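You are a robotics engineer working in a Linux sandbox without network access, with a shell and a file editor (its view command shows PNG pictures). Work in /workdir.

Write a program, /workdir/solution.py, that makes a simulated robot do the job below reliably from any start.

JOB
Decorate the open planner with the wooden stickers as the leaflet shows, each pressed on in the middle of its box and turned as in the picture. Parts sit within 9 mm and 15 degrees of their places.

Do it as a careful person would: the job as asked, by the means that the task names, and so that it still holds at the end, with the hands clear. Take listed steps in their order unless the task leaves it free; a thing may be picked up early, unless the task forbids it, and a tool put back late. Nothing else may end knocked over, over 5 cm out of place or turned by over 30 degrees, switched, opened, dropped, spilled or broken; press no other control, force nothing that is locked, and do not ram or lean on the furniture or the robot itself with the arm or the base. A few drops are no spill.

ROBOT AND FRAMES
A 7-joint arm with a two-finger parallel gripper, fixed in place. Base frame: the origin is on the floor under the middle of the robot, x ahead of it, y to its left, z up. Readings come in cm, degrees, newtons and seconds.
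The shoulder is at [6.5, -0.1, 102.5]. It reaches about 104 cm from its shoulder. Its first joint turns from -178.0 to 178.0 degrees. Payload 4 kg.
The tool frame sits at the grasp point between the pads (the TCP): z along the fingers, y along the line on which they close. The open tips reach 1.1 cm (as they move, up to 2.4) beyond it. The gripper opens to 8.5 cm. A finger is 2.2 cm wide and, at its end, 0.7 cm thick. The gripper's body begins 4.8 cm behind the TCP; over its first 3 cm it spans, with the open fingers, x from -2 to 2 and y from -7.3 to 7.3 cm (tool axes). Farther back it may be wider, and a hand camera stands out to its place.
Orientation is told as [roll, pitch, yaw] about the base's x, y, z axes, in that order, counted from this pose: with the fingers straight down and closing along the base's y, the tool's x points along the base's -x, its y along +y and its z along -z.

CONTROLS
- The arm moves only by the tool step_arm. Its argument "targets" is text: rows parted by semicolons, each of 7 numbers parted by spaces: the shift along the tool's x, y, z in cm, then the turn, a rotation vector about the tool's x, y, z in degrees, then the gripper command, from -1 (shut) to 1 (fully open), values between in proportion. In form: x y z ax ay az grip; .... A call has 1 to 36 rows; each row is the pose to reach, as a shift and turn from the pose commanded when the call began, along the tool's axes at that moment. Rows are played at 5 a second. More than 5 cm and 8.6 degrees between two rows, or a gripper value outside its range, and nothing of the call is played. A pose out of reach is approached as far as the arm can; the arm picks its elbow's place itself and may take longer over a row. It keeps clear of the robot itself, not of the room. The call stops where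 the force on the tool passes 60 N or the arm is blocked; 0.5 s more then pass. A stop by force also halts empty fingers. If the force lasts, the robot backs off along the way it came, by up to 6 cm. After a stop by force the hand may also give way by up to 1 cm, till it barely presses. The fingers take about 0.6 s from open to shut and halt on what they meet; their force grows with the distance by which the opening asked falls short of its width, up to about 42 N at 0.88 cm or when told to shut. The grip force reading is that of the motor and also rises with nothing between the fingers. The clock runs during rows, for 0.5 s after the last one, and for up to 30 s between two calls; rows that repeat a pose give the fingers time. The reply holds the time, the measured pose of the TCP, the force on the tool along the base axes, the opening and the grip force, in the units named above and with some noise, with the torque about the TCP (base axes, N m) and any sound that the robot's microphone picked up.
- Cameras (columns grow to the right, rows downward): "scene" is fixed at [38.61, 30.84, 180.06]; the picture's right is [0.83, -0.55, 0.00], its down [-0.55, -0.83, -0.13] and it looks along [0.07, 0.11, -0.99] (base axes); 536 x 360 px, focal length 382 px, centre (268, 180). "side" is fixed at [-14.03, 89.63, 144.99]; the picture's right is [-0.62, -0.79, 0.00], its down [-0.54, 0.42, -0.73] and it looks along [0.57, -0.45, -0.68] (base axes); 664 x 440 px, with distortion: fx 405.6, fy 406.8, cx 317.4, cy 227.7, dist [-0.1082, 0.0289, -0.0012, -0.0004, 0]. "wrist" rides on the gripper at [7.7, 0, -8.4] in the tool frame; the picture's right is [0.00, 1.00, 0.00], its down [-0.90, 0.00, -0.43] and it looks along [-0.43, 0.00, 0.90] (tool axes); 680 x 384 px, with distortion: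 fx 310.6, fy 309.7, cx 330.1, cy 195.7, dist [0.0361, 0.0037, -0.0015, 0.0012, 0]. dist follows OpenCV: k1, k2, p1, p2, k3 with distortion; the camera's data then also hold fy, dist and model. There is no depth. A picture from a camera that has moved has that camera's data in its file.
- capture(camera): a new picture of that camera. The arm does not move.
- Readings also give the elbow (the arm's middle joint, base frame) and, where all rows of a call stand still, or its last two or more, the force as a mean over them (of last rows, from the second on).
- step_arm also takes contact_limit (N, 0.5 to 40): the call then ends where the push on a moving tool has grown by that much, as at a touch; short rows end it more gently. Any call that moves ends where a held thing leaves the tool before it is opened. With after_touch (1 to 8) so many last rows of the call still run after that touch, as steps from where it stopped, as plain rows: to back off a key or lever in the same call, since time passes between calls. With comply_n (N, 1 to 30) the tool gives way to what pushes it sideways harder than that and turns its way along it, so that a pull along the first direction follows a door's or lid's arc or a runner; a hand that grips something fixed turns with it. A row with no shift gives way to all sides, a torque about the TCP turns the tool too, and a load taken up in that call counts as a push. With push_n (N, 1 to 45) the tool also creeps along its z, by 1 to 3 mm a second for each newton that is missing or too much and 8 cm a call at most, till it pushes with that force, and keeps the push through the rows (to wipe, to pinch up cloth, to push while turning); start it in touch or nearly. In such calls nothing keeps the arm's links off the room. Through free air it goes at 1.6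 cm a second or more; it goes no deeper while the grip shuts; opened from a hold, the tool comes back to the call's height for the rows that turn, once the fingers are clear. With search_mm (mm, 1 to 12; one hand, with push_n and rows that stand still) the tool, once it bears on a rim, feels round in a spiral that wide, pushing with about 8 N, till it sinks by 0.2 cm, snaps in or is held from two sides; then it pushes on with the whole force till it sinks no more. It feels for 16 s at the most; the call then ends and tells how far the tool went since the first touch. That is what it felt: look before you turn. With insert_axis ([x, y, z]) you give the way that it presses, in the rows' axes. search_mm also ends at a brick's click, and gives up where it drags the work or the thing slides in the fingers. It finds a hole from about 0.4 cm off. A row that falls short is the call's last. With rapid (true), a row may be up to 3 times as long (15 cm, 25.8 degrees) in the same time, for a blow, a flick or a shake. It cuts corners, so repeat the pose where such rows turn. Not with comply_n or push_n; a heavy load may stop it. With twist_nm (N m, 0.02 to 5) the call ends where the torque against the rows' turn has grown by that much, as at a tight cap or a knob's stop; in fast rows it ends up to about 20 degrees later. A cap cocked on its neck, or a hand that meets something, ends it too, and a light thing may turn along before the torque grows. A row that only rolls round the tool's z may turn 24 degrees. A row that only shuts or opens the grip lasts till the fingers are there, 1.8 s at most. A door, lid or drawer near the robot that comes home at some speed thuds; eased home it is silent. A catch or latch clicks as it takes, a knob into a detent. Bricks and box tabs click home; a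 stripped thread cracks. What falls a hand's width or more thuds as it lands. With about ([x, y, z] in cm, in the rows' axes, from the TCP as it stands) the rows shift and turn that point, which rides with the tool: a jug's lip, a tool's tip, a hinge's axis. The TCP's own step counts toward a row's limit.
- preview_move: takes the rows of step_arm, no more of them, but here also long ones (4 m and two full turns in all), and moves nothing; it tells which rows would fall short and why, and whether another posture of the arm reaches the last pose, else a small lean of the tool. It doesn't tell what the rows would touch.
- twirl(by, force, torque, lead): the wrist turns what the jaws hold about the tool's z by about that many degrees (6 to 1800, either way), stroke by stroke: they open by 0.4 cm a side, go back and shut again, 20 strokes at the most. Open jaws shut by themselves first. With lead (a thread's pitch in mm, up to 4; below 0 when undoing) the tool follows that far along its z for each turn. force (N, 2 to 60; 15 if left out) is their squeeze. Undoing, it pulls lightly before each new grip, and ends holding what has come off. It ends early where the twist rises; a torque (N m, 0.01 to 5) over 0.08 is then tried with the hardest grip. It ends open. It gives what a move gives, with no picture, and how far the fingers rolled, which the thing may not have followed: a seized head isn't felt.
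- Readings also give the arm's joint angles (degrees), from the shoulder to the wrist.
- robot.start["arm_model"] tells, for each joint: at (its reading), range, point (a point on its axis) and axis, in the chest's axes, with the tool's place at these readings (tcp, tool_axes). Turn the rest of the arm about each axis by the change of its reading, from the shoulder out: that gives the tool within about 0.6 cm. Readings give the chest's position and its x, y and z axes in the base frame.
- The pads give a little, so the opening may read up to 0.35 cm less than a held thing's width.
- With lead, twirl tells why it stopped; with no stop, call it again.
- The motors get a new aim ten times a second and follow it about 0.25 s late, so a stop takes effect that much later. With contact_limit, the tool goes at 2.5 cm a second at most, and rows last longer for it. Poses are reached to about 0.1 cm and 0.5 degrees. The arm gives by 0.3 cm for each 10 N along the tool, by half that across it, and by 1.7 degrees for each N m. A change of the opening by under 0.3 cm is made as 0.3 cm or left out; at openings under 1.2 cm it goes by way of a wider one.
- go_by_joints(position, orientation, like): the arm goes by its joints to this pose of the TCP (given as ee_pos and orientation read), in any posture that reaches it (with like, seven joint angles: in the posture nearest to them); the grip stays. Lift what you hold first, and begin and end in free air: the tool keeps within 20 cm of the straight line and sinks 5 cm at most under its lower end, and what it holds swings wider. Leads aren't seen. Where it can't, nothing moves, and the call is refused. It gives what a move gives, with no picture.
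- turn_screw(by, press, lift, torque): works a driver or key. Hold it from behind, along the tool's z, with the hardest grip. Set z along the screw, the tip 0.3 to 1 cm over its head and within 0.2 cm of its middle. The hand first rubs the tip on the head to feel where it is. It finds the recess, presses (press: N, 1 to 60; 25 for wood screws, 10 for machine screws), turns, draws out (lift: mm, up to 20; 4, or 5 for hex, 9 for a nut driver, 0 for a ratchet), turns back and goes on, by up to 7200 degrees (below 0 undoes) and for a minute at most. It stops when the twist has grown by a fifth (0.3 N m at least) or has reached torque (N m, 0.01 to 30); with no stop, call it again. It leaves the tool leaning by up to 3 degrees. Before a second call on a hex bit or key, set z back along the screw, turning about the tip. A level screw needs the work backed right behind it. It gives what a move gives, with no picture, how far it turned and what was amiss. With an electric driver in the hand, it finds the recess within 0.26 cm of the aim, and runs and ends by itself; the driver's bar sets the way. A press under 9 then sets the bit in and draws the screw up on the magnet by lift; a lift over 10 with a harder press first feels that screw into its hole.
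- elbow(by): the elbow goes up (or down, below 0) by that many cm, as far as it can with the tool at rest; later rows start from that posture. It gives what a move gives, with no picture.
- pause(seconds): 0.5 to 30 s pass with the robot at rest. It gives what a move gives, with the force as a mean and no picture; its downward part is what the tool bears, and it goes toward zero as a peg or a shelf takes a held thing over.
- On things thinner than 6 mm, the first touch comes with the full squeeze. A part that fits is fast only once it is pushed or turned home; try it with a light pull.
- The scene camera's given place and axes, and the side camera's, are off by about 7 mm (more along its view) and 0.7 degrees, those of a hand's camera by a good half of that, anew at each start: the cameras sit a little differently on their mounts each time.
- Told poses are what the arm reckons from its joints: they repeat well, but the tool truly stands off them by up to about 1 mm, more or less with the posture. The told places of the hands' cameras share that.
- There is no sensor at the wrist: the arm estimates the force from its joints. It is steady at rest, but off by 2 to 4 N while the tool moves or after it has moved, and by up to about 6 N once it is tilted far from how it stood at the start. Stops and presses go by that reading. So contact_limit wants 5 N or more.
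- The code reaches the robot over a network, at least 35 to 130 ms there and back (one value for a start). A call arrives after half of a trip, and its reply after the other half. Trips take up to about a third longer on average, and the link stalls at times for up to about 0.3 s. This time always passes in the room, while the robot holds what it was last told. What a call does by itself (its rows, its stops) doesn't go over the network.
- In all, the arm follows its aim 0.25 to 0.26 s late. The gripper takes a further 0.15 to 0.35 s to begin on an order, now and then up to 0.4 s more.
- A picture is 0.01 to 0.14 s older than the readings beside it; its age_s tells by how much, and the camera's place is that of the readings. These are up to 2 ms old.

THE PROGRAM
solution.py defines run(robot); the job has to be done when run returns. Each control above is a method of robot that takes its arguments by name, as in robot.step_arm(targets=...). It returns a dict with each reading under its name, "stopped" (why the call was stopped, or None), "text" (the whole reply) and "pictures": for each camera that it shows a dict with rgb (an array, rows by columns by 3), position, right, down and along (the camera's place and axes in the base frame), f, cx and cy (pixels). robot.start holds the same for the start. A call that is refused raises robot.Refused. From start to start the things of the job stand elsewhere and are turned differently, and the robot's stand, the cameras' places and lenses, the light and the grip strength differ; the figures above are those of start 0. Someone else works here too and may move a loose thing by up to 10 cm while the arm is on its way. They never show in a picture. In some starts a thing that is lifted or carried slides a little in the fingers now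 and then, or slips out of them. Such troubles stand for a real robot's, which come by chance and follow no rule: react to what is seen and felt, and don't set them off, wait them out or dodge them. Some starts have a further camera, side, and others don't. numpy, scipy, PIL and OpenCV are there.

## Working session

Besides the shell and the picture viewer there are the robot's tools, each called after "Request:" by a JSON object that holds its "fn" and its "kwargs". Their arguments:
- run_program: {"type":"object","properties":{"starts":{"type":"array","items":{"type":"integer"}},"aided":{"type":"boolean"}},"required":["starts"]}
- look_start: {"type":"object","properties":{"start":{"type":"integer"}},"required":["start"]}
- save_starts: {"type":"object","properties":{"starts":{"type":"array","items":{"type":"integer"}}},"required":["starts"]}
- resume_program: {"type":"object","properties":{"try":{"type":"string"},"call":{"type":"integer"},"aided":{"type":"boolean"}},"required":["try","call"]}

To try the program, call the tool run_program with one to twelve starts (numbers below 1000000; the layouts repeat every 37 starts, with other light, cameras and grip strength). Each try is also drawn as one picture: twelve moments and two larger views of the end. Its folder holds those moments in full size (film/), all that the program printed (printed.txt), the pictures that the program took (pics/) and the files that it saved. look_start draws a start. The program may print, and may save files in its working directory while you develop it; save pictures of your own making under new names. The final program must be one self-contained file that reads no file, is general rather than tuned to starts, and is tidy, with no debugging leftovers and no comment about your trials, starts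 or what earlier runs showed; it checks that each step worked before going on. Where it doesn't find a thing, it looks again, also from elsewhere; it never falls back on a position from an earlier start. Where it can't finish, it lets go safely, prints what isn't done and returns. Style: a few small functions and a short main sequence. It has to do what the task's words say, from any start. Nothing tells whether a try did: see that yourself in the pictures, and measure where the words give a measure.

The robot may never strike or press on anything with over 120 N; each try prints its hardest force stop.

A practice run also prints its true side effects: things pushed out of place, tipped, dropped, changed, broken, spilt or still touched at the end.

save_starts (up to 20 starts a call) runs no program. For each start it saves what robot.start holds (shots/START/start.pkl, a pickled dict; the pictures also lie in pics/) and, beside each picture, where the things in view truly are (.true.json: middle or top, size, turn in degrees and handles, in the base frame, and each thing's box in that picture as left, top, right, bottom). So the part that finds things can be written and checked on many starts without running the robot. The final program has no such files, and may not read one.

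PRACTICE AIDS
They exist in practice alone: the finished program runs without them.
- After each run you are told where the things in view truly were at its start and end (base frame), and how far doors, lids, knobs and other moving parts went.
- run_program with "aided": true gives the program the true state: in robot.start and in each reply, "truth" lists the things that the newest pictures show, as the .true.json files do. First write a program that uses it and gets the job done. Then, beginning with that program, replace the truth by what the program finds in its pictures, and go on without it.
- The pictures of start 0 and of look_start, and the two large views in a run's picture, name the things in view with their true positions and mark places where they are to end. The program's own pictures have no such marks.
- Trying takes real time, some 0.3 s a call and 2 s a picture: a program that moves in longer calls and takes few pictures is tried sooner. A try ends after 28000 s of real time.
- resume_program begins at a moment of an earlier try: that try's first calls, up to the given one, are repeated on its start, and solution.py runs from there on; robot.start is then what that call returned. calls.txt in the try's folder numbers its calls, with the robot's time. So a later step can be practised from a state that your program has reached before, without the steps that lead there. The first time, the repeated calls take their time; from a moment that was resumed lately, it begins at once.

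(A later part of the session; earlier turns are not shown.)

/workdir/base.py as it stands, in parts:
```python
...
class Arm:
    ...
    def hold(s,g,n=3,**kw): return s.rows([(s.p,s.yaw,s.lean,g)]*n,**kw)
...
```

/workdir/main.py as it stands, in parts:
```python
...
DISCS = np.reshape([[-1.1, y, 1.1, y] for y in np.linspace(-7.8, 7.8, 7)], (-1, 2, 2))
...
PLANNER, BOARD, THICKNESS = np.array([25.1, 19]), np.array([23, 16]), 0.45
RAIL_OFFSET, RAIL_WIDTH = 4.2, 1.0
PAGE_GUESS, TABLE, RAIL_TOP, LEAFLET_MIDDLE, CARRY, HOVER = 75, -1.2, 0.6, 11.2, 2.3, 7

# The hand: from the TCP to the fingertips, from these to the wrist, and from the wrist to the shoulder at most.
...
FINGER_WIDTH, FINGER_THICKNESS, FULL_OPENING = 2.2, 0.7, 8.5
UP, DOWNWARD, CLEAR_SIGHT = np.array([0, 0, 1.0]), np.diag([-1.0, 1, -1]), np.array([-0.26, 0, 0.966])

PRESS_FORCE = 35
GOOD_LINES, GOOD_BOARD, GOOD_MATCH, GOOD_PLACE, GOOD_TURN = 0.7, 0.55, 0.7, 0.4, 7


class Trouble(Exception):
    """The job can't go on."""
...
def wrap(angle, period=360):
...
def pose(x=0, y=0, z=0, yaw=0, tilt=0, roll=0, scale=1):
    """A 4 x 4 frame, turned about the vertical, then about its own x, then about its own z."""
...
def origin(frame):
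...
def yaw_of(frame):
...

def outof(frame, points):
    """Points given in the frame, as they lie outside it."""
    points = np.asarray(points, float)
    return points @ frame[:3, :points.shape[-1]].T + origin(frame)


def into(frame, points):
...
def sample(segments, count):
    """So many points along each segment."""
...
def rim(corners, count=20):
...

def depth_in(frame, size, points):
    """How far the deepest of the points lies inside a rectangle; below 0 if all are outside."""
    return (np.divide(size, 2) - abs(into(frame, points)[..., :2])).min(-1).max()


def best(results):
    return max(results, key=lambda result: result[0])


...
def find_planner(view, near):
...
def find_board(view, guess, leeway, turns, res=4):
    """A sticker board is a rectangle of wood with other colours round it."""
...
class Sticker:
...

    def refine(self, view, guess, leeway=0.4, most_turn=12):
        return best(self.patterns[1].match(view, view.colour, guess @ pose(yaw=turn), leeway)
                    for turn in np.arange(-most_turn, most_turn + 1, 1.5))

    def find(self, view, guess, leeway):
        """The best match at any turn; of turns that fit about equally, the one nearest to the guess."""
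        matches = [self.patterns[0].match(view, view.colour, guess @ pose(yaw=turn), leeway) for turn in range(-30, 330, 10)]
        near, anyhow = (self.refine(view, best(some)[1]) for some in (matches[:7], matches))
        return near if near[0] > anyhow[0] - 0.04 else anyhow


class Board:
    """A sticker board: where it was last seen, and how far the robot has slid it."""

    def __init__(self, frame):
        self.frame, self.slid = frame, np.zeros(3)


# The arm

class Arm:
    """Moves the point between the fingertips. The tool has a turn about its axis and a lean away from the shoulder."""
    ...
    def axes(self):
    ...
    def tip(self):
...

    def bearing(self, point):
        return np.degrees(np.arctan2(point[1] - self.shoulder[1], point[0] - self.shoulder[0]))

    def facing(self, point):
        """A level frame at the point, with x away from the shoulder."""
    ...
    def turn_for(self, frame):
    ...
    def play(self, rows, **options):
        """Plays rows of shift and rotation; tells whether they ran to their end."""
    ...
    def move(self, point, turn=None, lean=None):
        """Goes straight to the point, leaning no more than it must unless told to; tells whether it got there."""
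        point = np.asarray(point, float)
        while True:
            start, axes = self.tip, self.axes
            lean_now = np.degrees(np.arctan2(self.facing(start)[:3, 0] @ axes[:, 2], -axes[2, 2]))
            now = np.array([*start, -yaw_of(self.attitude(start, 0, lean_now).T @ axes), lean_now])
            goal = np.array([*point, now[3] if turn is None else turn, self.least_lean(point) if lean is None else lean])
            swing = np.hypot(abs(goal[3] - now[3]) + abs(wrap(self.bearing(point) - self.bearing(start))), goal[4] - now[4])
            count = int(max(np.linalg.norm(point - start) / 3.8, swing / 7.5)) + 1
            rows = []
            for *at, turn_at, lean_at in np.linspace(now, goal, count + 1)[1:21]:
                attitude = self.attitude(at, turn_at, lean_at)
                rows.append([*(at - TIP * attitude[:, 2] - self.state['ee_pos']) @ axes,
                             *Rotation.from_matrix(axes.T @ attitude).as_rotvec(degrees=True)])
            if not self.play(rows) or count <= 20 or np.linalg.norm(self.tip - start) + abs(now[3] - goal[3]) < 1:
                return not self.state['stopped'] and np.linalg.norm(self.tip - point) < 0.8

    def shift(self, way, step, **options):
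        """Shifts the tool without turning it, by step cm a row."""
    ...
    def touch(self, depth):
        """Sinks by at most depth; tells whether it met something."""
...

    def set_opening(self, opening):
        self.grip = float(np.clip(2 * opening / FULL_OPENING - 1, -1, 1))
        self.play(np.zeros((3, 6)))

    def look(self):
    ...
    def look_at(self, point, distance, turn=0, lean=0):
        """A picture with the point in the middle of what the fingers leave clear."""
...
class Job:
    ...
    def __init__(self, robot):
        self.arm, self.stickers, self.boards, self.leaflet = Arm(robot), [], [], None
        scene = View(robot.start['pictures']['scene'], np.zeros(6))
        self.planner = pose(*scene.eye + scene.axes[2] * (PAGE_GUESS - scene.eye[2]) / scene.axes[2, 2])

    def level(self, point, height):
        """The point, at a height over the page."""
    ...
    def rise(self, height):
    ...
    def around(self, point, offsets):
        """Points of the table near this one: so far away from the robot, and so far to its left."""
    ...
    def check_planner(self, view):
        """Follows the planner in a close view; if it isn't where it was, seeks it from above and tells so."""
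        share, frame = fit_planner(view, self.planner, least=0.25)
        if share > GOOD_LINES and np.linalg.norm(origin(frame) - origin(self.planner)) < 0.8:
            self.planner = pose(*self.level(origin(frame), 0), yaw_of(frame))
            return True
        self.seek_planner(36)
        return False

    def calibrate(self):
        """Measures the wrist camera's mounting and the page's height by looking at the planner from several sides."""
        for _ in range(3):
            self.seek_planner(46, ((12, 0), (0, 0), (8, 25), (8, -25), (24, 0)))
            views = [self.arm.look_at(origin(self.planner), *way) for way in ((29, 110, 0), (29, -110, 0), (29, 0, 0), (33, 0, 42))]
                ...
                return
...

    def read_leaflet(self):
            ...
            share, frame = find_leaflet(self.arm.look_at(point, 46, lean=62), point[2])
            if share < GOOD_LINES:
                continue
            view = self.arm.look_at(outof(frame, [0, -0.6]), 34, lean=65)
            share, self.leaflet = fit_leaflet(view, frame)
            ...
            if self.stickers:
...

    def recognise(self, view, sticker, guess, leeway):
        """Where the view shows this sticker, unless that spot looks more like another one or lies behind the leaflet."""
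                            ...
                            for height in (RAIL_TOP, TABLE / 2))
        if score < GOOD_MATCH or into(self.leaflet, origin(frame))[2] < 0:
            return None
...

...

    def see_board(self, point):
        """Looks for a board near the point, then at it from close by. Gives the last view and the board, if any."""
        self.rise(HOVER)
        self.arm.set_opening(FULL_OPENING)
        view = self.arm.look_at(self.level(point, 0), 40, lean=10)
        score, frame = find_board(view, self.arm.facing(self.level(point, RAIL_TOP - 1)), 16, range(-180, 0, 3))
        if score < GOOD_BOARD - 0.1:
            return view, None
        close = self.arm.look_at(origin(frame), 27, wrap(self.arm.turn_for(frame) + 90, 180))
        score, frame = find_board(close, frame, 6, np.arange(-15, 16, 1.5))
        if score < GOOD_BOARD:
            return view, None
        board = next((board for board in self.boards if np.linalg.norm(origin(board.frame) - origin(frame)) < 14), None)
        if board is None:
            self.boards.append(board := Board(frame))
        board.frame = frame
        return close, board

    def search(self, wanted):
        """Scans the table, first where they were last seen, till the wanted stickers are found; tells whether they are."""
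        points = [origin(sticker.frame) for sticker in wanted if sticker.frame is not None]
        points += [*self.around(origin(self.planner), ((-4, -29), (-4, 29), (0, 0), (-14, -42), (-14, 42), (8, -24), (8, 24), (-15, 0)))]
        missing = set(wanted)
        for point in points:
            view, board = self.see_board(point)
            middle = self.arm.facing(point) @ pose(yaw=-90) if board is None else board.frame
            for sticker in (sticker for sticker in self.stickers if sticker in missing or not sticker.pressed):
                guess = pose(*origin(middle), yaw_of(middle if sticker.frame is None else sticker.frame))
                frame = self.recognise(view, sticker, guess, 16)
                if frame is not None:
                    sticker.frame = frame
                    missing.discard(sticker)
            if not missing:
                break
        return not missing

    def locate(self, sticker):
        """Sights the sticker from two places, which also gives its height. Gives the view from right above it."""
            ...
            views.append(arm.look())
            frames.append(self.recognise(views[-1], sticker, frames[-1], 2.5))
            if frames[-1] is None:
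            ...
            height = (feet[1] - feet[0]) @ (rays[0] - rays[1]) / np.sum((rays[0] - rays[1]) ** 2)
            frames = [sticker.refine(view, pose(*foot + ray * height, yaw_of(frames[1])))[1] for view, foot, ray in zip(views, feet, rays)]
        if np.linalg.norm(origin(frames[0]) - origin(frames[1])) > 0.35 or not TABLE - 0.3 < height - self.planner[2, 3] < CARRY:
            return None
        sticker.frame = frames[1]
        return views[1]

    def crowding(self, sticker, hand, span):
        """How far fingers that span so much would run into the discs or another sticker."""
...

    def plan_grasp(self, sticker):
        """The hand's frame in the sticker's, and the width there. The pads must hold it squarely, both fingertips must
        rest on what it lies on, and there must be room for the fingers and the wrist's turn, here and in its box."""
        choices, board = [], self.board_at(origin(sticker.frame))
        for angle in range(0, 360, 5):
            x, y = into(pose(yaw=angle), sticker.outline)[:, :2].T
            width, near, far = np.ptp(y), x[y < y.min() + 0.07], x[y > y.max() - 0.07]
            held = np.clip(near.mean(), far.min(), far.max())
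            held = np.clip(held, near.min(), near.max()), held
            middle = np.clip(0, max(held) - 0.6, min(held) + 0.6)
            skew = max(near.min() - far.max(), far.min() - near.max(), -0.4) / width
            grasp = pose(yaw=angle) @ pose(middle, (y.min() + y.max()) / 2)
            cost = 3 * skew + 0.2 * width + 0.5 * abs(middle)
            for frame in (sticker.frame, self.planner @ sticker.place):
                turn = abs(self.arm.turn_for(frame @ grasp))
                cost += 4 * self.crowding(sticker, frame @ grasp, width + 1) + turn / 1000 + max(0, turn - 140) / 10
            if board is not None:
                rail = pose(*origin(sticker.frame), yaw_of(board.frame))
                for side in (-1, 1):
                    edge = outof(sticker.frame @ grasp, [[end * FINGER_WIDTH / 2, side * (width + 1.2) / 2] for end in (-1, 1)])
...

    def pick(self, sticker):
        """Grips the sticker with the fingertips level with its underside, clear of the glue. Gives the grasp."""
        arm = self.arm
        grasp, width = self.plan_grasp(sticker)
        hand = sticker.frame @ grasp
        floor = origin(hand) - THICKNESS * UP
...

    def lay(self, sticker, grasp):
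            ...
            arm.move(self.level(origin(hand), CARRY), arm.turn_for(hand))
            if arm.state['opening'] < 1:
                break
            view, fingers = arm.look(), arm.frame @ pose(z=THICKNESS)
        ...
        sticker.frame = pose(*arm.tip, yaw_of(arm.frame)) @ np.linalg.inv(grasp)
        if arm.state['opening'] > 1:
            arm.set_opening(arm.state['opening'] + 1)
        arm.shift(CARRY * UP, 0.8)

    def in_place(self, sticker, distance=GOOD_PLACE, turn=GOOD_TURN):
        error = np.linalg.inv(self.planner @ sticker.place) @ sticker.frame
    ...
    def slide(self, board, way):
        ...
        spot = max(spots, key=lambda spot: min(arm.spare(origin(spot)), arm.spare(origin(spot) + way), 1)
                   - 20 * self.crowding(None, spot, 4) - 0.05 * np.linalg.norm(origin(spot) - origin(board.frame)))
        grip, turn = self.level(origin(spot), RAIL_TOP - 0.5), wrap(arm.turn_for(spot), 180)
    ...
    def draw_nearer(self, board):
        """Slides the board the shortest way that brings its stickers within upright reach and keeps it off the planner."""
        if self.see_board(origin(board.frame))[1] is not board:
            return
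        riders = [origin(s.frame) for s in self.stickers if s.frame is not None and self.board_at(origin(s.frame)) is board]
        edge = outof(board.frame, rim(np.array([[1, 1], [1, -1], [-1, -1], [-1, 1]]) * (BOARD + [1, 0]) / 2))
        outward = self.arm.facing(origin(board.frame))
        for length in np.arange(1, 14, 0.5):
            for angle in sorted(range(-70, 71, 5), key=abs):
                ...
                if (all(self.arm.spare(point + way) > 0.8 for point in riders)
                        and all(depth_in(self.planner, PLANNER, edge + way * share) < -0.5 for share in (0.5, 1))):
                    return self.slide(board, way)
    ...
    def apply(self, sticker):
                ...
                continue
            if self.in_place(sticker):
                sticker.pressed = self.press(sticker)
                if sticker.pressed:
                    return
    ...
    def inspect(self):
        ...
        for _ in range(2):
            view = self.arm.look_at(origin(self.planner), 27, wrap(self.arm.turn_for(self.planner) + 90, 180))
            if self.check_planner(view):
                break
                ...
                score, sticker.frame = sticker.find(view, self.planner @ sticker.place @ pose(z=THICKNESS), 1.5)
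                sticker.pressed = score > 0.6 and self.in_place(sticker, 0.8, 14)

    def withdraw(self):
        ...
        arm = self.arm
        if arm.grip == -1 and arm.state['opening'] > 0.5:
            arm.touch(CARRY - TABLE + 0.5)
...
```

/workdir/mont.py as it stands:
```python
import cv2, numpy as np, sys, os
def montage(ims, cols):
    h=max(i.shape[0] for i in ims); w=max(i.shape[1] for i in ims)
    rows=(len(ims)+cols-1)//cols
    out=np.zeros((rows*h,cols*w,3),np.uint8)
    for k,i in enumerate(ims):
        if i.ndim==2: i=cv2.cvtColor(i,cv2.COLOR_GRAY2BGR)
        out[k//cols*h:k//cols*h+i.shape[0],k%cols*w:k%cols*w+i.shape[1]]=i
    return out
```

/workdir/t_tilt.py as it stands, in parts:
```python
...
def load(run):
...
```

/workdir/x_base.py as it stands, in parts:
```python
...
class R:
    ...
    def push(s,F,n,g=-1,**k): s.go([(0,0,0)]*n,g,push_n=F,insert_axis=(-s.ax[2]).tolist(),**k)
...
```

```bash
cd /workdir && cat dev.py dev2.py x_tilt.py x_base.py t_tilt.py show.py
```

```text
import pickle, time
class Rec:
    def __init__(s, robot):
        s.r=robot; s.start=robot.start; s.Refused=robot.Refused; s.log=[]; s.truth={}; s.tag=''; s.last=robot.start; s.note(robot.start)
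    def note(s,rep):
        for t in (rep.get('truth') or []):
            s.truth[t['name']]=t
    def step_arm(s,**kw):
        s.last=r=s.r.step_arm(**kw); s.note(r); return r
    def go_by_joints(s,**kw):
        s.last=r=s.r.go_by_joints(**kw); s.note(r); return r
    def pause(s,**kw):
        s.last=r=s.r.pause(**kw); s.note(r); return r
    def capture(s,camera):
        r=s.r.capture(camera=camera); s.note(r)
        import sys
        f=sys._getframe(1); names=[]
        while f and f.f_code.co_name!='run': names.append(f.f_code.co_name); f=f.f_back
        s.log.append(dict(tag=s.tag,stack=names,pic=r['pictures'][camera],truth=dict(s.truth),seen=[t['name'] for t in r.get('truth') or []],state={k:v for k,v in s.last.items() if k not in('pictures','text','truth')}))
        return r
    def dump(s):
        pickle.dump(s.log,open('log.pkl','wb'))


TG={'amber flower':(-3.88,4.35),'lilac flower':(-8.9,-0.5),'mint flower':(-4.0,-0.53),'llama':(-8.95,-5.6),'orange flower':(-4.0,-5.6),'holly':(3.93,5.2),'star':(8.95,5.55),'robin':(3.8,1.53),'wrap presents':(8.93,-2.55),'fir tree':(3.95,-6.28),'leaf':(8.97,-6.55)}
def nm(s): return min(TG,key=lambda k:np.hypot(*(s.place[:2,3]-TG[k])))
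def fmt(x):
    if isinstance(x,Sticker): return nm(x)[:5]
    if isinstance(x,np.ndarray) and x.shape==(4,4): return f'<{x[0,3]:.1f} {x[1,3]:.1f} {x[2,3]:.2f} {yaw_of(x):.0f}>'
    if isinstance(x,np.ndarray): return str(x.round(1).tolist())
    if isinstance(x,(list,tuple)): return '('+' '.join(fmt(i) for i in x[:11])+')'
    if isinstance(x,(float,np.floating)): return f'{x:.2f}'
    if isinstance(x,View): return 'view'
    if isinstance(x,Board): return 'B'+fmt(x.frame)
    return str(x)
TR=[]
def trace(cls,name,rec):
    f=getattr(cls,name)
    def g(self,*a,**k):
        r=f(self,*a,**k); st=rec.last
        extra=''
        S=[x for x in a if isinstance(x,Sticker)]
        if S and name in('locate','lay','pick','press'):
            T=rec.truth.get(f'wooden {nm(S[0])} sticker'); extra=' bel '+fmt(S[0].frame)
            if T: extra+=f" true {T['centre']} {T['yaw']} {T['tilt']}"
        if name=='calibrate': extra=fmt(self.planner)+str(self.arm.mount.round(2))
        if name=='inspect': extra=' '.join(f'{nm(s)[:4]}:{s.pressed}'+fmt(np.linalg.inv(self.planner@s.place)@s.frame) for s in self.stickers if s.frame is not None)
        if name=='check_planner': extra=fmt(self.planner)
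        if name=='play':
            if 'push_n' in k: a=(); name_='push'; extra=f" force {st['force']} at {self.tip.round(2)} {st['stopped']}"; TR.append(f"{st['t']:.0f} push"+extra); return r
            if not st['stopped'] or 'contact_limit' in k: return r
            a=(); extra=st['stopped']
        if name=='touch': extra=f" z {self.tip[2]:.2f}"
        if name=='move':
            j=st['joint angles']
            if r and abs(j[2])<70: return r
            extra=f" at {fmt(self.tip)} j {j}"
        if name=='shift':
            if not k.get('dwell'): return r
            extra=f" force {st['force']} z {self.tip[2]:.2f}"
        TR.append(f"{st['t']:.0f} #{len(rec.log)} {name} {fmt(a)} -> {fmt(r)} o{st['opening']}{extra}")
        return r
    setattr(cls,name,g)
real_run=run
def run(robot):
    rec=Rec(robot); JOB=[]; oi=Job.__init__
    def init(self,r): oi(self,r); JOB.append(self)
    Job.__init__=init
    for n in ('calibrate','seek_planner','check_planner','read_leaflet','search','see_board','locate','plan_grasp','pick','lay','press','slide','draw_nearer','inspect'): trace(Job,n,rec)
    for n in ('play','touch','move'): trace(Arm,n,rec)
    import builtins
    of=Sticker.find; SC=[]
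    def recog(self,view,sticker,guess,leeway,f=Job.recognise):
        r=f(self,view,sticker,guess,leeway)
        if r is not None:
            T=rec.truth.get(f'wooden {nm(sticker)} sticker'); sc=sticker.refine(view,r)[0]
            if T and np.hypot(*(r[:2,3]-T['centre'][:2]))>2: TR.append(f'FALSE {nm(sticker)} {sc:.2f} #{len(rec.log)-1} {fmt(r)}')
            elif sc<0.8: TR.append(f'WEAK {nm(sticker)} {sc:.2f} #{len(rec.log)-1} {fmt(r)}')
        return r
    Job.recognise=recog
    try:
        real_run(rec); after(JOB[0],rec)
    finally:
        rec.dump(); open('trace.txt','w').write('\n'.join(TR)+'\n')
        P=rec.truth.get('open planner')
        if P:
            F=pose(*P['centre'],P['yaw']); o=''
            for k,p in TG.items():
                T=rec.truth[f'wooden {k} sticker']; e=into(F,T['centre'])[:2]-p
                o+=f"{k[:4]} {np.hypot(*e):.1f}/{wrap(T['yaw']-P['yaw']):.0f} "
            print(o)
        print(rec.last['t'],sum('left the tool' in t for t in TR),'slips',{n[:5]:sum(f' {n} ' in t for t in TR) for n in ('pick','press','search','seek_planner','slide','play','move')},sum('FALSE' in t for t in TR),sum('WEAK' in t for t in TR))

def after(job,rec): pass

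def rels(rec):
    P=rec.truth['open planner']; return P,{k:rec.truth[f'wooden {k} sticker'] for k in TG}
def tilt_test(job,rec):
    arm=job.arm; P0,S0=rels(rec); F=pose(*P0['centre'][:2],75.2,P0['yaw'])
    turn=wrap(arm.turn_for(F),180); p=origin(F)
    arm.set_opening(1.3); arm.move(p+4*UP,turn); arm.move(p+0.15*UP,turn); arm.set_opening(0); print('disc',arm.state['opening'])
    arm.shift(16*UP,0.6); arm.look()
    def dists():
        P,S=rels(rec); return {k:np.linalg.norm(np.subtract(S[k]['centre'],P['centre'])) for k in S},{k:S[k] for k in S},P
    d0,_,P=dists(); print('lifted',P['centre'],P['tilt'],arm.state['force'])
    for ang in (30,25,20):
        arm.play([[0,0,0,0,-ang*k/8,0] for k in range(1,9)]+[[0,0,0,0,-ang,0]]*6); arm.look()
        d,S,P=dists(); print('tilt',P['tilt'],'left:',[k for k in d if abs(d[k]-d0[k])>0.35 or abs(S[k]['tilt']-P['tilt'])>8])
def after(job,rec): tilt_test(job,rec)
Job.inspect=lambda self:None
import numpy as np
from scipy.spatial.transform import Rotation
NAME='wooden robin sticker'
def show(tag,r):
    T={t['name']:t for t in r.get('truth') or []}
    ax=Rotation.from_euler('xyz',r['orientation'],degrees=True).as_matrix()@np.diag([-1.,1,-1])
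    s=T.get(NAME,{}); p=T.get('open planner',{})
    print(tag,r['t'],'tip',(r['ee_pos']+2.33*ax[:,2]).round(2),'F',r['force'],'s',s.get('centre'),s.get('yaw'),'p',p.get('centre'),p.get('yaw'),(r.get('stopped') or '')[:30])
    return ax
def rows(ax,ways,g=-1): return '; '.join(' '.join(f'{v:.3f}' for v in (*(np.array(w)@ax),0,0,0,g)) for w in ways)

class R:
    def __init__(s,robot): s.r=robot; s.st=robot.start; s.T={}; s.note()
    def note(s):
        s.T.update({t['name']:t for t in s.st.get('truth') or []})
        s.ax=Rotation.from_euler('xyz',s.st['orientation'],degrees=True).as_matrix()@np.diag([-1.,1,-1]); s.tip=s.st['ee_pos']+2.33*s.ax[:,2]
    def go(s,ways,g=-1,**k): s.st=s.r.step_arm(targets=rows(s.ax,ways,g),**k); s.note(); return not s.st['stopped']
    def shift(s,w,step,g=-1,**k): return s.go([np.array(w)*f for f in np.linspace(0,1,int(np.linalg.norm(w)/step)+2)[1:]],g,**k)
    def push(s,F,n,g=-1,**k): s.go([(0,0,0)]*n,g,push_n=F,insert_axis=(-s.ax[2]).tolist(),**k)
    @property
    def c(s): return np.array(s.T[NAME]['centre'])
import pickle,cv2,numpy as np,sys,time,re
from main import *
from scipy.optimize import minimize
exec(open('dev2.py').read().split('def fmt')[0])
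def load(run):
    L=pickle.load(open(f'runs/{run}/log.pkl','rb'))
    t=open(f'runs/{run}/trace.txt').read(); mount=np.array(re.search(r'calibrate.*\[(.*)\]',t).group(1).split(),float)
    V=lambda i: View(L[i]['pic'],mount)
    k=[i for i,l in enumerate(L) if 'read_leaflet' in l['stack']][-2:]
    sh,fr=find_leaflet(V(k[0]),86.4); v=V(k[1]); sh,leaf=fit_leaflet(v,fr)
    return L,V,{nm(s):s for s in (Sticker(v,leaf,*d) for d in read_drawings(v,leaf))},t
def slope(s,views,frame):
    def score(f): return sum(s.refine(view,f,0.3,3)[0] for view in views)
    return best((score(f),f) for f in [frame]+[frame@pose(yaw=a,tilt=t,roll=-a) for a in range(0,360,30) for t in (10,20,30,40)])
if __name__=='__main__':
  for run in sys.argv[1:]:
    L,V,S,t=load(run); o=[]; t0=time.time()
    for i,name,x,y,z,yaw in re.findall(r'#(\d+) locate \((.*?)\) -> view o\S+ bel <(\S+) (\S+) (\S+) (\S+)>',t)[:34]:
        i=int(i)-1; k=next(k for k in S if k[:5].strip()==name.strip()); s=S[k]; T=L[i]['truth'][f'wooden {k} sticker']
        f=pose(*map(float,(x,y,z,yaw))); vs=[V(i-1),V(i)]
        f0=sum(s.refine(v,f,0.3,3)[0] for v in vs); sc,g=slope(s,vs,f)
        o.append(f"{k[:4]}:{T['tilt']}>{np.degrees(np.arccos(g[2,2].clip(-1,1))):.0f}"+(f"@{np.degrees(np.arctan2(g[1,2],g[0,2])):.0f}({f0/2:.2f}+{(sc-f0)/2:.2f})" if g[2,2]<0.999 else ''))
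    print(run,' '.join(o),round((time.time()-t0)/len(o),2))
import pickle,sys,cv2,numpy as np
from mont import montage
L=pickle.load(open(f'runs/{sys.argv[1]}/log.pkl','rb'))
idx=[int(a) for a in sys.argv[4:]] or range(len(L)); sc=float(sys.argv[3])
ims=[]
for i in idx:
    im=cv2.resize(L[i]['pic']['rgb'][...,::-1],None,fx=sc,fy=sc,interpolation=cv2.INTER_AREA).copy()
    cv2.putText(im,f"{i} {L[i]['tag']} {'/'.join(L[i]['stack'][1:4])}",(4,14),0,0.45,(0,0,255),1); ims.append(im)
cv2.imwrite('v/a.png',montage(ims,int(sys.argv[2])))
```

View /workdir/start0/pics/000_scene.png

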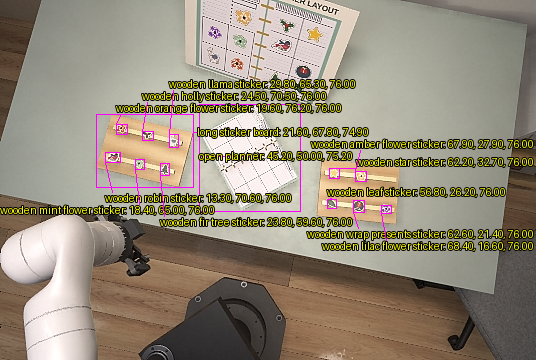

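```bash
cd /workdir && ls runs && ls runs/022_start36 runs/023_start30 && cat runs/023_start30/printed.txt && grep -n "left the tool" -B6 -A14 runs/023_start30/trace.txt | cut -c1-220 | head -80; nproc
```

```text
003_start30
004_start30
005_start30
006_start18
006_start30
007_start1
007_start18
007_start2
007_start3
007_start30
007_start36
008_start1
009_start1
010_start1
010_start26
011_start1
011_start26
012_start1
012_start24
013_start24
014_start26
015_start0
015_start10
015_start36
015_start5
016_start36
017_start36
018_start30
019_start2
020_start2
021_start2
022_start30
022_start36
023_start3
023_start30
024_start18
025_start30
026_start36
027_start2
runs/022_start36:
calls.txt
film
film.png
log.pkl
pics
printed.txt
solution.py
trace.txt

runs/023_start30:
calls.txt
film
film.png
log.pkl
pics
printed.txt
solution.py
trace.txt
leaf [-4.  1. 41.] 0.0  arm 11: 0.0/0.0 0.2/0.1 0.6/0.4 0.8/0.6
fir t [ 3.  1. 40.] 0.0  arm 7: 0.0/0.0 0.1/0.1 0.4/0.4
orang [-3. -0. 42.] 0.1  arm 7: 0.0/0.0 0.4/0.3 0.6/0.5
llama [-2.  0. 40.] 0.0  arm 11: 0.0/0.0 0.2/0.1 0.6/0.0 0.8/0.1
wrap  [-1.  1. 40.] 0.0  arm 9: 0.0/0.0 0.0/0.0 0.3/0.1 0.6/0.1
mint  [-6.  2. 42.] 0.0  arm 4: 0.0/0.0 0.3/0.3 0.5/0.5
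robin [-2.  2. 41.] 0.0  arm 4: 0.0/0.0 0.4/0.4
amber [-5.  1. 42.] 0.1  arm 6: 0.0/0.0 0.0/0.1 0.0/0.1 0.0/0.1
holly [-3.  1. 42.] 0.0  arm 7: 0.0/0.0 0.0/0.0 0.3/0.1 0.5/0.1
star [-2.  0. 41.] 0.0  arm 11: 0.0/0.0 0.3/0.1 0.6/0.4
Not done: the sticker for the box at (-9, -1) cm on the planner is not pressed on in its place.
ambe 0.4/1 lila 39.6/-4 mint 0.4/2 llam 0.2/1 oran 0.4/0 holl 0.1/1 star 0.4/3 robi 0.3/5 wrap 0.2/5 fir  0.5/-5 leaf 0.5/2 
1227.1 1 slips {'pick': 13, 'press': 10, 'searc': 5, 'seek_': 12, 'slide': 0, 'play': 1, 'move': 2} 0 3
90-493 #44 seek_planner (36) -> None o0.0
91-493 #44 press (wrap ) -> True o0.0 bel <31.6 41.1 75.57 -144> true [31.6, 41.9, 75.4] -148.0 0
92-500 #46 locate (lilac) -> view o0.0 bel <60.2 8.1 76.21 -44> true [60.2, 8.1, 76.0] -44.0 0
93-500 #46 plan_grasp (lilac) -> (<0.1 -0.0 0.00 -110> 2.48) o0.0
94-509 #46 touch (1.50) -> True o3.67 z 75.69
95-512 #46 pick (lilac) -> <0.1 -0.0 0.00 -110> o2.52 bel <60.2 8.1 76.21 -44> true [60.2, 8.0, 77.5] -43.0 0
96:513 #46 play () -> False o0.0stopped in row 5: the held thing left the tool; the commanded pose is now the measured one
97-513 #46 move ([48.4, 48.2, 77.4] -130.64) -> False o0.0 at [58.3, 14.5, 77.3] j [20.2, 46.7, 8.2, 84.8, -7.7, 49.0, -0.2]
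98-514 #46 lay (lilac <0.1 -0.0 0.00 -110>) -> None o0.0 bel <58.3 14.5 77.32 -61> true [62.2, 11.6, 75.0] -157.0 180
99-515 #47 locate (lilac) -> None o0.0 bel <58.3 14.5 77.32 -61> true [62.2, 11.6, 75.0] -157.0 180
100-521 #49 see_board ([58.3, 14.5, 77.3]) -> (view B<58.4 16.3 74.68 -47>) o8.53
101-538 #51 see_board ([61.0, 22.4, 75.1]) -> (view B<58.4 16.3 74.68 -47>) o8.53
102-558 #53 see_board ([15.7, 58.6, 75.1]) -> (view B<13.4 61.4 74.68 -54>) o8.53
103-576 #54 see_board ([40.9, 43.6, 75.1]) -> (view None) o8.53
104-593 #56 see_board ([64.9, 6.4, 75.1]) -> (view B<58.4 16.3 74.68 -48>) o8.53
105-615 #58 see_board ([-0.7, 58.9, 75.1]) -> (view B<13.4 61.5 74.68 -55>) o8.53
106-637 #60 see_board ([64.6, 34.9, 75.1]) -> (view B<58.3 16.4 74.68 -47>) o8.53
107-656 #62 see_board ([27.1, 64.8, 75.1]) -> (view B<13.4 61.5 74.68 -54>) o8.53
108-675 #63 see_board ([31.5, 31.9, 75.1]) -> (view None) o8.53
109-675 #63 search ((lilac)) -> False o8.53
110-WEAK mint flower 0.79 #64 <10.0 59.1 76.13 -64>
2
```

```bash
cd /workdir && for d in runs/*; do if [ -f $d/trace.txt ]; then n=$(grep -c "left the tool" $d/trace.txt); echo "$d slips=$n picks=$(grep -c ' pick ' $d/trace.txt)"; grep "left the tool" -B1 -A2 $d/trace.txt | cut -c1-200; fi; done; cat runs/023_start30/calls.txt | sed -n 240,256p
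```

```text
runs/013_start24 slips=1 picks=11
1110 #111 pick (mint ) -> <0.1 0.1 0.00 -60> o2.56 bel <6.1 69.9 76.28 -61> true [6.1, 69.8, 77.6] -61.0 0
1113 #111 play () -> False o0.0stopped in row 11: the held thing left the tool; the commanded pose is now the measured one
1113 #111 move ([38.4, 60.7, 77.6] -85.72) -> False o0.0 at [38.5, 60.9, 77.6] j [64.0, 67.0, 8.5, 37.9, -8.4, 75.7, -82.2]
1113 #111 lay (mint  <0.1 0.1 0.00 -60>) -> None o0.0 bel <6.1 69.9 76.28 -61> true [38.7, 60.9, 75.4] -139.0 0
runs/014_start26 slips=1 picks=14
570 #63 pick (star) -> <0.1 0.0 0.00 -70> o2.74 bel <51.5 22.3 76.16 -49> true [51.5, 22.3, 77.7] -48.0 0
573 #63 play () -> False o0.0stopped in row 12: the held thing left the tool; the commanded pose is now the measured one
573 #63 move ([28.5, 36.3, 77.5] -141.28) -> False o0.0 at [42.6, 27.8, 77.6] j [40.7, 38.4, 5.5, 103.0, -5.7, 38.6, -28.8]
574 #63 lay (star <0.1 0.0 0.00 -70>) -> None o0.0 bel <42.6 27.9 77.60 -107> true [42.8, 26.5, 74.2] -100.0 0
runs/015_start0 slips=0 picks=11
runs/015_start10 slips=0 picks=11
runs/015_start36 slips=0 picks=11
runs/015_start5 slips=0 picks=0
runs/018_start30 slips=1 picks=12
172 #19 pick (fir t) -> <-0.3 -0.2 0.00 -70> o2.31 bel <14.3 53.3 76.16 -51> true [14.3, 53.3, 77.6] -50.0 0
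174 #19 play () -> False o0.0stopped in row 10: the held thing left the tool; the commanded pose is now the measured one
174 #19 move ([34.4, 47.3, 77.4] -97.87) -> False o0.0 at [28.2, 49.2, 77.4] j [79.7, 47.7, 24.9, 86.4, -23.9, 50.9, -55.9]
175 #19 lay (fir t <-0.3 -0.2 0.00 -70>) -> None o0.0 bel <28.3 48.8 77.43 -119> true [27.1, 49.9, 74.2] -104.0 0
runs/019_start2 slips=0 picks=18
runs/022_start30 slips=0 picks=11
runs/022_start36 slips=1 picks=39
363 #41 pick (wrap ) -> <0.0 -0.0 0.00 -105> o3.12 bel <61.9 20.4 76.08 -60> true [61.9, 20.3, 77.7] -61.0 0
364 #41 play () -> False o0.0stopped in row 5: the held thing left the tool; the commanded pose is now the measured one
364 #41 move ([53.8, 45.0, 77.5] 0.85) -> False o0.0 at [57.4, 34.4, 77.4] j [31.7, 55.8, -4.4, 63.9, 4.4, 60.9, -4.4]
365 #41 lay (wrap  <0.0 -0.0 0.00 -105>) -> None o0.0 bel <57.4 34.4 77.41 -43> true [60.5, 24.2, 75.7] -66.0 27
runs/023_start3 slips=0 picks=11
runs/023_start30 slips=1 picks=13
512 #46 pick (lilac) -> <0.1 -0.0 0.00 -110> o2.52 bel <60.2 8.1 76.21 -44> true [60.2, 8.0, 77.5] -43.0 0
513 #46 play () -> False o0.0stopped in row 5: the held thing left the tool; the commanded pose is now the measured one
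513 #46 move ([48.4, 48.2, 77.4] -130.64) -> False o0.0 at [58.3, 14.5, 77.3] j [20.2, 46.7, 8.2, 84.8, -7.7, 49.0, -0.2]
514 #46 lay (lilac <0.1 -0.0 0.00 -110>) -> None o0.0 bel <58.3 14.5 77.32 -61> true [62.2, 11.6, 75.0] -157.0 180
runs/024_start18 slips=0 picks=1
240 497.2 s step_arm
241 497.2 s capture
242 500.0 s step_arm
243 500.1 s capture
244 503.9 s step_arm
245 505.1 s step_arm
246 505.8 s step_arm
247 508.8 s step_arm
248 510.4 s step_arm
249 511.5 s step_arm
250 512.9 s step_arm
251 514.1 s step_arm
252 515.0 s step_arm
253 515.1 s capture
254 517.6 s step_arm
255 519.5 s step_arm
256 519.6 s capture
```

```bash
cd /workdir && python show.py 023_start30 2 0.9 46 47 49 48
```

```text
(no output)
```

View /workdir/v/a.png

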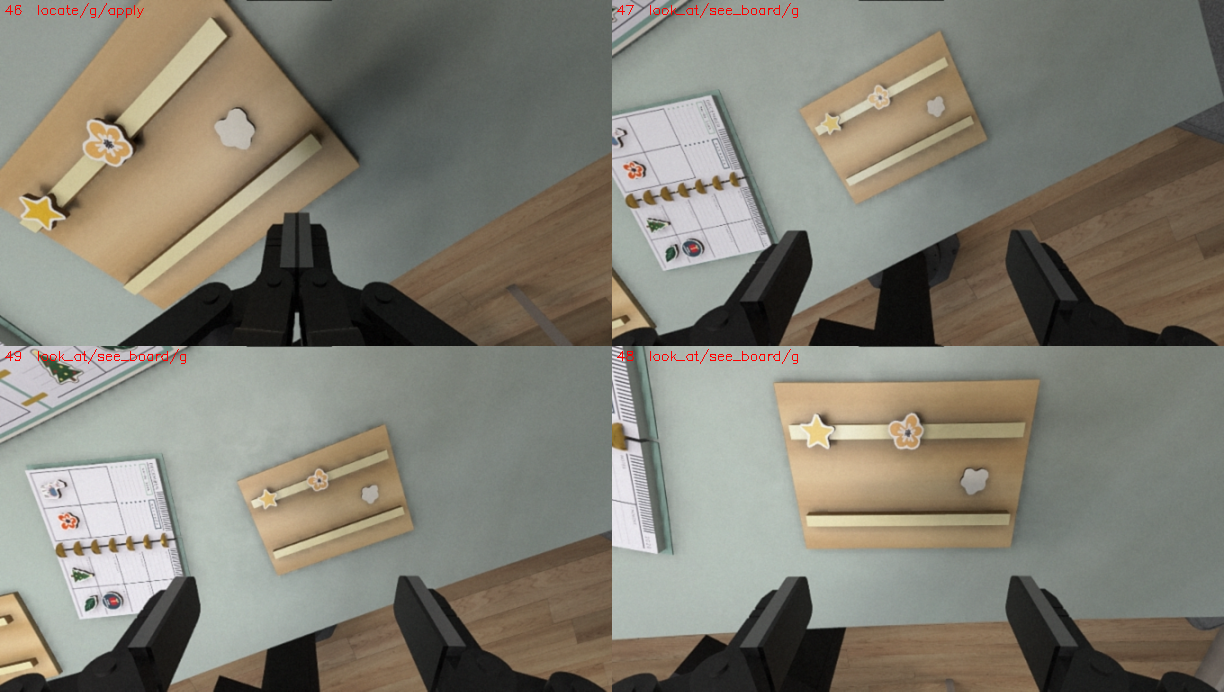

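```bash
cd /workdir && cp main.py main_v2.py && python - <<'EOF'
import re
s=open('main.py').read()
def rep(a,b,n=1):
    global s
    assert s.count(a)==n,(a,s.count(a))
    s=s.replace(a,b)
def method(name,new,cls_indent='    '):
    global s
    m=re.search(r'^    def '+name+r'\(.*?(?=^    def |^    @|^\n\n|\Z)',s,re.S|re.M)
    s=s[:m.start()]+new.lstrip('\n')+('\n' if m.group(0).endswith('\n\n') else '')+s[m.end():]

rep("""RAIL_OFFSET, RAIL_WIDTH = 4.2, 1.0
PAGE_GUESS, TABLE, RAIL_TOP, LEAFLET_MIDDLE, CARRY, HOVER = 75, -1.2, 0.6, 11.2, 2.3, 7
""","""RAIL_LENGTH, RAIL_WIDTH, RAIL_HEIGHT, RAIL_OFFSET = 21, 1.0, 1.0, 4.2
PAGE_GUESS, TABLE, RAIL_TOP, DISC_TOP, LEAFLET_MIDDLE, CARRY, HOVER = 75, -1.2, 0.6, 1.2, 11.2, 2.0, 7
""")
rep("""PRESS_FORCE = 35
GOOD_LINES, GOOD_BOARD, GOOD_MATCH, GOOD_PLACE, GOOD_TURN = 0.7, 0.55, 0.7, 0.4, 7
""","""# Under load the arm gives upward and outward: the way in which it gives, and the force per cm.
GIVE, STIFFNESS = np.array([0.3, 0, 0.954]), 13

FIRM_PRESS, LIGHT_PRESS = 20, 9
SOME_LINES, GOOD_LINES, GOOD_BOARD, GOOD_MATCH, GOOD_PLACE, GOOD_TURN, LEANING = 0.35, 0.7, 0.55, 0.7, 0.4, 7, 13
""")
rep("""def outof(frame, points):""","""def tilt_of(frame):
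    return np.degrees(np.arctan2(np.hypot(*frame[:2, 2]), frame[2, 2]))


def outof(frame, points):""")
rep("""def depth_in(frame, size, points):
    \"\"\"How far the deepest of the points lies inside a rectangle; below 0 if all are outside.\"\"\"
    return (np.divide(size, 2) - abs(into(frame, points)[..., :2])).min(-1).max()
""","""def edge(frame, size):
    \"\"\"Points round a rectangle.\"\"\"
    return outof(frame, rim(np.array([[1, 1], [1, -1], [-1, -1], [-1, 1]]) * size / 2, 60))


def depth_in(frame, size, points):
    \"\"\"How far each of the points lies inside a rectangle; below 0 outside.\"\"\"
    return (np.divide(size, 2) - abs(into(frame, points)[..., :2])).min(-1)
""")
rep("""        return near if near[0] > anyhow[0] - 0.04 else anyhow
""","""        return near if near[0] > anyhow[0] - 0.04 else anyhow

    def tip_to_fit(self, views, frame):
        \"\"\"The score and frame of the sticker in these views, tipped step by step for as long as it then fits better.\"\"\"
        def fit(trial):
            matches = [self.refine(view, trial, 0.3, 3) for view in views]
            return np.mean([score for score, _ in matches]), matches[-1][1]
        match = fit(frame)
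        while (tipped := best(fit(match[1] @ pose(yaw=way, tilt=9, roll=-way)) for way in range(0, 360, 45)))[0] > match[0] + 0.008:
            match = tipped
        return match
""")
rep("""        self.frame, self.slid = frame, np.zeros(3)
""","""        self.frame, self.slid = frame, np.zeros(3)

    @property
    def rails(self):
        return [self.frame @ pose(0, side * RAIL_OFFSET, RAIL_HEIGHT) for side in (-1, 1)]
""")
rep("""    def bearing(self, point):""","""    @property
    def holding(self):
        return self.grip == -1 and self.state['opening'] > 0.5

    def bearing(self, point):""")
rep("np.linalg.norm(point - start) / 3.8,","np.linalg.norm(point - start) / (1.5 if self.holding else 3.8),")
rep("""    def set_opening(self, opening):""","""    def push(self, force):
        \"\"\"Pushes on what it touches, against the way the arm gives so that it doesn't drag; gives the force felt.\"\"\"
        self.play(np.zeros((10, 6)), push_n=force, insert_axis=(-self.facing(self.tip)[:3, :3] @ GIVE @ self.axes).tolist())
        return self.state['force'][2]

    def ease_off(self):
        self.shift(self.facing(self.tip)[:3, :3] @ GIVE * (self.state['force'][2] / STIFFNESS + 0.6), 0.35)

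    def set_opening(self, opening):""")
method('seek_planner','''
    def look_over(self, frame):
        """A picture from above, lengthwise along the frame's x."""
        return self.arm.look_at(origin(frame), 27, wrap(self.arm.turn_for(frame) + 90, 180))

    def seek_planner(self, offsets=((0, 0), (10, 0), (5, 24), (5, -24), (-15, 0), (24, 0))):
        self.rise(CARRY)
        for point in self.around(origin(self.planner), offsets):
            share, frame = find_planner(self.arm.look_at(point, 44, lean=15), point)
            if share > SOME_LINES:
                share, frame = find_planner(self.look_over(frame), origin(frame))
            if share > GOOD_LINES:
                self.planner = pose(*self.level(origin(frame), 0), yaw_of(frame))
                return
        raise Trouble('the planner was not found')
''')
rep("self.seek_planner(36)","self.seek_planner()")
rep("self.seek_planner(46, ((12, 0), (0, 0), (8, 25), (8, -25), (24, 0)))","self.seek_planner()")
rep("""        self.planner = pose(*scene.eye + scene.axes[2] * (PAGE_GUESS - scene.eye[2]) / scene.axes[2, 2])
""","""        middle = scene.eye + scene.axes[2] * (PAGE_GUESS - scene.eye[2]) / scene.axes[2, 2]
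        self.planner = self.arm.facing(middle) @ pose(10)
""")
rep("""            if share < GOOD_LINES:
                continue
            view = self.arm.look_at(outof""","""            if share < SOME_LINES:
                continue
            view = self.arm.look_at(outof""")
rep("""        if score < GOOD_MATCH or into(self.leaflet""","""        if score < GOOD_MATCH + 0.1:
            score, frame = sticker.tip_to_fit([view], frame)
        if score < GOOD_MATCH or into(self.leaflet""")
method('see_board','''
    def see_board(self, point):
        """Looks for a board near the point, then at it from close by. Gives the board, if there is one."""
        self.rise(HOVER)
        self.arm.set_opening(FULL_OPENING)
        guess = self.arm.facing(self.level(point, RAIL_TOP - RAIL_HEIGHT))
        score, frame = find_board(self.arm.look_at(origin(guess), 40, lean=10), guess, 16, range(-180, 0, 3))
        if score > GOOD_BOARD - 0.1:
            score, frame = find_board(self.look_over(frame), frame, 6, np.arange(-15, 16, 1.5))
        if score < GOOD_BOARD:
            return None
        board = next((board for board in self.boards if np.linalg.norm(origin(board.frame) - origin(frame)) < 14), None)
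        if board is None:
            self.boards.append(board := Board(frame))
        board.frame = frame
        return board
''')
method('search','''
    def search(self, wanted):
        """Scans the table, first where they were last seen, till the wanted stickers are found; tells whether they are."""
        last_seen, missing = [self.level(origin(sticker.frame), 0) for sticker in wanted if sticker.frame is not None], set(wanted)
        scan = self.around(origin(self.planner), ((-4, -29), (-4, 29), (0, 0), (-14, -42), (-14, 42), (8, -24), (8, 24), (-15, 0)))
        for count, point in enumerate([*last_seen, *scan]):
            board = self.see_board(point)
            middle = self.arm.facing(point) @ pose(yaw=-90) if board is None or count < len(last_seen) else board.frame
            view = self.look_over(middle)
            for sticker in (sticker for sticker in self.stickers if not sticker.pressed):
                guess = pose(*origin(middle), yaw_of(middle if sticker.frame is None else sticker.frame))
                frame = self.recognise(view, sticker, guess, 16)
                if frame is not None:
                    sticker.frame = frame
                    missing.discard(sticker)
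            if not missing:
                break
        return not missing
''')
rep("""            frames.append(self.recognise(views[-1], sticker, frames[-1], 2.5))""","""            frames.append(self.recognise(views[-1], sticker, frames[-1], 3))""")
rep("""            frames = [sticker.refine(view, pose(*foot + ray * height, yaw_of(frames[1])))[1] for view, foot, ray in zip(views, feet, rays)]
""","""            frames = [sticker.refine(view, pose(*ray * (height - frame[2, 3])) @ frame)[1] for view, ray, frame in zip(views, rays, frames)]
""")
rep("""< height - self.planner[2, 3] < CARRY:
            return None
        sticker.frame = frames[1]
""","""< height - self.planner[2, 3] < CARRY + 0.5:
            return None
        frame = best(sticker.tip_to_fit(views, frame) for frame in frames)[1]
        sticker.frame = frame if tilt_of(frame) > LEANING else pose(*origin(frame), yaw_of(frame))
""")
method('crowding','''
    def obstacles(self, sticker):
        """Points on the upper edges of everything on the table but this sticker."""
        points = [outof(self.planner @ pose(z=DISC_TOP), sample(DISCS, 8)), edge(self.planner, PLANNER)]
        for board in self.boards:
            points += [edge(board.frame, BOARD)] + [edge(rail, (RAIL_LENGTH, RAIL_WIDTH)) for rail in board.rails]
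        for other in self.stickers:
            if other is not sticker and other.frame is not None:
                points.append(outof(self.planner @ other.place @ pose(z=THICKNESS) if other.pressed else other.frame, other.outline[::4]))
        return np.concatenate(points)
''')
method('plan_grasp','''
    def plan_grasp(self, sticker):
        """The hand's frame in the sticker's, and the width there. The pads must hold it squarely, both fingertips must
        rest on what it lies on, and there must be room for the fingers and the wrist's turn, here and in its box."""
        choices, obstacles = [], self.obstacles(sticker)
        rails = [rail for board in self.boards for rail in board.rails
                 if np.all(abs(into(rail, origin(sticker.frame)) - THICKNESS * UP) < [RAIL_LENGTH / 2, 1.5, 0.4])]
        for grasp, width, cost in sticker.grasps():
            for frame in (sticker.frame, self.planner @ sticker.place @ pose(z=THICKNESS)):
                turn = abs(self.arm.turn_for(frame @ grasp))
                cost += 4 * crowding(obstacles, frame @ grasp, width + 1) + turn / 1000 + max(0, turn - 140) / 10
            for rail in rails:
                for side in (-1, 1):
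                    pad = outof(sticker.frame @ grasp, [[end * FINGER_WIDTH / 2, side * (width + 1.2) / 2] for end in (-1, 1)])
                    across = into(pose(*origin(sticker.frame), yaw_of(rail)), pad)[:, 1]
                    cost += 5 * max(0, 0.6 - np.ptp(np.clip(across, -RAIL_WIDTH / 2, RAIL_WIDTH / 2)))
            choices.append((-cost, grasp, width))
        return best(choices)[1:]
''')
rep("""    def refine(self, view, guess""","""    def grasps(self):
        \"\"\"Frames of the hand in the sticker's, each with the width there and a cost that is low for a square, central hold.\"\"\"
        for angle in range(0, 360, 5):
            x, y = into(pose(yaw=angle), self.outline)[:, :2].T
            width, near, far = np.ptp(y), x[y < y.min() + 0.07], x[y > y.max() - 0.07]
            held = np.clip(near.mean(), far.min(), far.max())
            held = np.clip(held, near.min(), near.max()), held
            skew = max(near.min() - far.max(), far.min() - near.max(), -0.4) / width
            for middle in np.clip([0, -0.5, 0.5], max(held) - 0.6, min(held) + 0.6):
                yield pose(yaw=angle) @ pose(middle, (y.min() + y.max()) / 2), width, 3 * skew + 0.2 * width + 0.5 * abs(middle)

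    def refine(self, view, guess""")
rep("""def best(results):""","""def crowding(obstacles, hand, span):
    \"\"\"How far fingers that span so much would run into obstacles that stand about as high as the hand's frame.\"\"\"
    high = obstacles[obstacles[:, 2] > hand[2, 3] - THICKNESS / 3]
    return depth_in(hand, (FINGER_WIDTH + 0.5, span + 2 * FINGER_THICKNESS + 0.5), high).max(initial=0)


def best(results):""")
rep("""            if arm.state['opening'] < 1:
                break""","""            if not arm.holding:
                break""")
rep("""        if arm.state['opening'] > 1:
            arm.set_opening(arm.state['opening'] + 1)""","""        if arm.holding:
            arm.set_opening(arm.state['opening'] + 1)""")
method('press','''
    def sweep(self, sticker):
        """Pushes a leaning sticker downhill with the shut fingertips, off what it leans on."""
        arm, obstacles = self.arm, self.obstacles(sticker)
        lane = pose(*origin(sticker.frame), np.degrees(np.arctan2(sticker.frame[1, 2], sticker.frame[0, 2])))
        back = into(lane, outof(sticker.frame, sticker.outline))[:, 0].min() - FINGER_THICKNESS - 0.5
        passed = obstacles[depth_in(lane @ pose(back + SWEEP / 2), (SWEEP + 2, FINGER_WIDTH + 0.6), obstacles) > 0]
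        start = np.array([*outof(lane, [back, 0])[:2], passed[:, 2].max(initial=lane[2, 3] - THICKNESS) + 0.15])
        turn = wrap(arm.turn_for(lane) + 90, 180)
        arm.set_opening(0)
        if arm.move(self.level(start, CARRY + 1), turn) and arm.move(start + UP, turn):
            if arm.touch(1):
                arm.shift(0.3 * UP, 0.3)
            arm.shift(SWEEP * lane[:3, 0], 0.3, contact_limit=8)
        arm.shift(CARRY * UP, 0.8)

    def press(self, sticker):
        """Presses the sticker on with the shut fingertips, firmly and then lightly; tells whether it took the force."""
        arm, top = self.arm, self.level(origin(sticker.frame), THICKNESS)
        arm.set_opening(0)
        for force in (FIRM_PRESS, LIGHT_PRESS):
            if not (arm.move(top + 0.7 * UP) and arm.touch(1.2)) or abs(arm.tip[2] - top[2]) > 0.3:
                return False
            felt = arm.push(force)
            arm.ease_off()
            if felt < force - 5:
                return False
        return True

    def stays(self, sticker):
        """Looks whether the pressed sticker is in its box. If it isn't, the fingertips are wiped there, in case it clings to them."""
        arm, top = self.arm, self.level(origin(sticker.frame), THICKNESS)
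        self.rise(HOVER)
        score, frame = sticker.refine(arm.look(), pose(*top, yaw_of(sticker.frame)), 1)
        if score > GOOD_MATCH:
            sticker.frame = frame
            return self.in_place(sticker, 1.6)
        if arm.move(top + UP) and arm.touch(2):
            arm.push(LIGHT_PRESS)
            arm.set_opening(1.3)
            arm.ease_off()
        return False
''')
rep("FIRM_PRESS, LIGHT_PRESS = 20, 9","FIRM_PRESS, LIGHT_PRESS, SWEEP = 20, 9, 3")
method('in_place','''
    def in_place(self, sticker, leniency=1):
        error = np.linalg.inv(self.planner @ sticker.place) @ sticker.frame
        return np.hypot(*error[:2, 3]) < GOOD_PLACE * leniency and abs(yaw_of(error)) < GOOD_TURN * leniency
''')
rep("self.in_place(sticker, 0.8, 14)","self.in_place(sticker, 2)")
rep("""        arm = self.arm
        spots = [board.frame @ pose(x, y) for x in np.arange(-8, 8.1, 0.5) for y in (-RAIL_OFFSET, RAIL_OFFSET)]
""","""        arm, obstacles = self.arm, self.obstacles(None)
        spots = [rail @ pose(x, 0, 0.3) for x in np.arange(-8, 8.1, 0.5) for rail in board.rails]
""")
rep("self.crowding(None, spot, 4)","crowding(obstacles, spot, 4)")
rep("self.see_board(origin(board.frame))[1]","self.see_board(origin(board.frame))",2)
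rep("""        edge = outof(board.frame, rim(np.array([[1, 1], [1, -1], [-1, -1], [-1, 1]]) * (BOARD + [1, 0]) / 2))
        outward = self.arm.facing(origin(board.frame))
""","""        outline, outward = edge(board.frame, BOARD + [1, 0]), self.arm.facing(origin(board.frame))
""")
rep("depth_in(self.planner, PLANNER, edge + way * share) < -0.5","depth_in(self.planner, PLANNER, outline + way * share).max() < -0.5")
rep("""            if self.in_place(sticker):
                sticker.pressed = self.press(sticker)
""","""            if tilt_of(sticker.frame) > LEANING:
                self.sweep(sticker)
            elif self.in_place(sticker):
                sticker.pressed = self.press(sticker) and self.stays(sticker)
""")
rep("""            view = self.arm.look_at(origin(self.planner), 27, wrap(self.arm.turn_for(self.planner) + 90, 180))
""","""            view = self.look_over(self.planner)
""")
rep("if arm.grip == -1 and arm.state['opening'] > 0.5:","if arm.holding:")
open('main.py','w').write(s)
EOF
python -c "import main" && wc -l main.py && grep -n "rail" shots/0/pics/*scene*.true.json | head -3; python - <<'EOF'
import json,glob
f=glob.glob('/workdir/shots/0/pics/*scene*.true.json')[0]
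d=json.load(open(f)); 
for t in (d if isinstance(d,list) else d.get('things',d)):
    if 'sticker board' in t['name'] or 'planner' in t['name']: print(t)
EOF
```

```text
810 main.py
{'name': 'open planner', 'centre': [45.2, 50.0, 75.2], 'size': [25.1, 19.0, 2.4], 'yaw': -95.0, 'tilt': 0, 'foot_top_z': [74.0, 76.4], 'box': [199, 104, 300, 211]}
{'name': 'long sticker board', 'centre': [21.6, 67.8, 74.9], 'size': [24.0, 16.0, 1.8], 'yaw': -47.0, 'tilt': 0, 'foot_top_z': [74.0, 75.8], 'box': [96, 114, 193, 187]}
```

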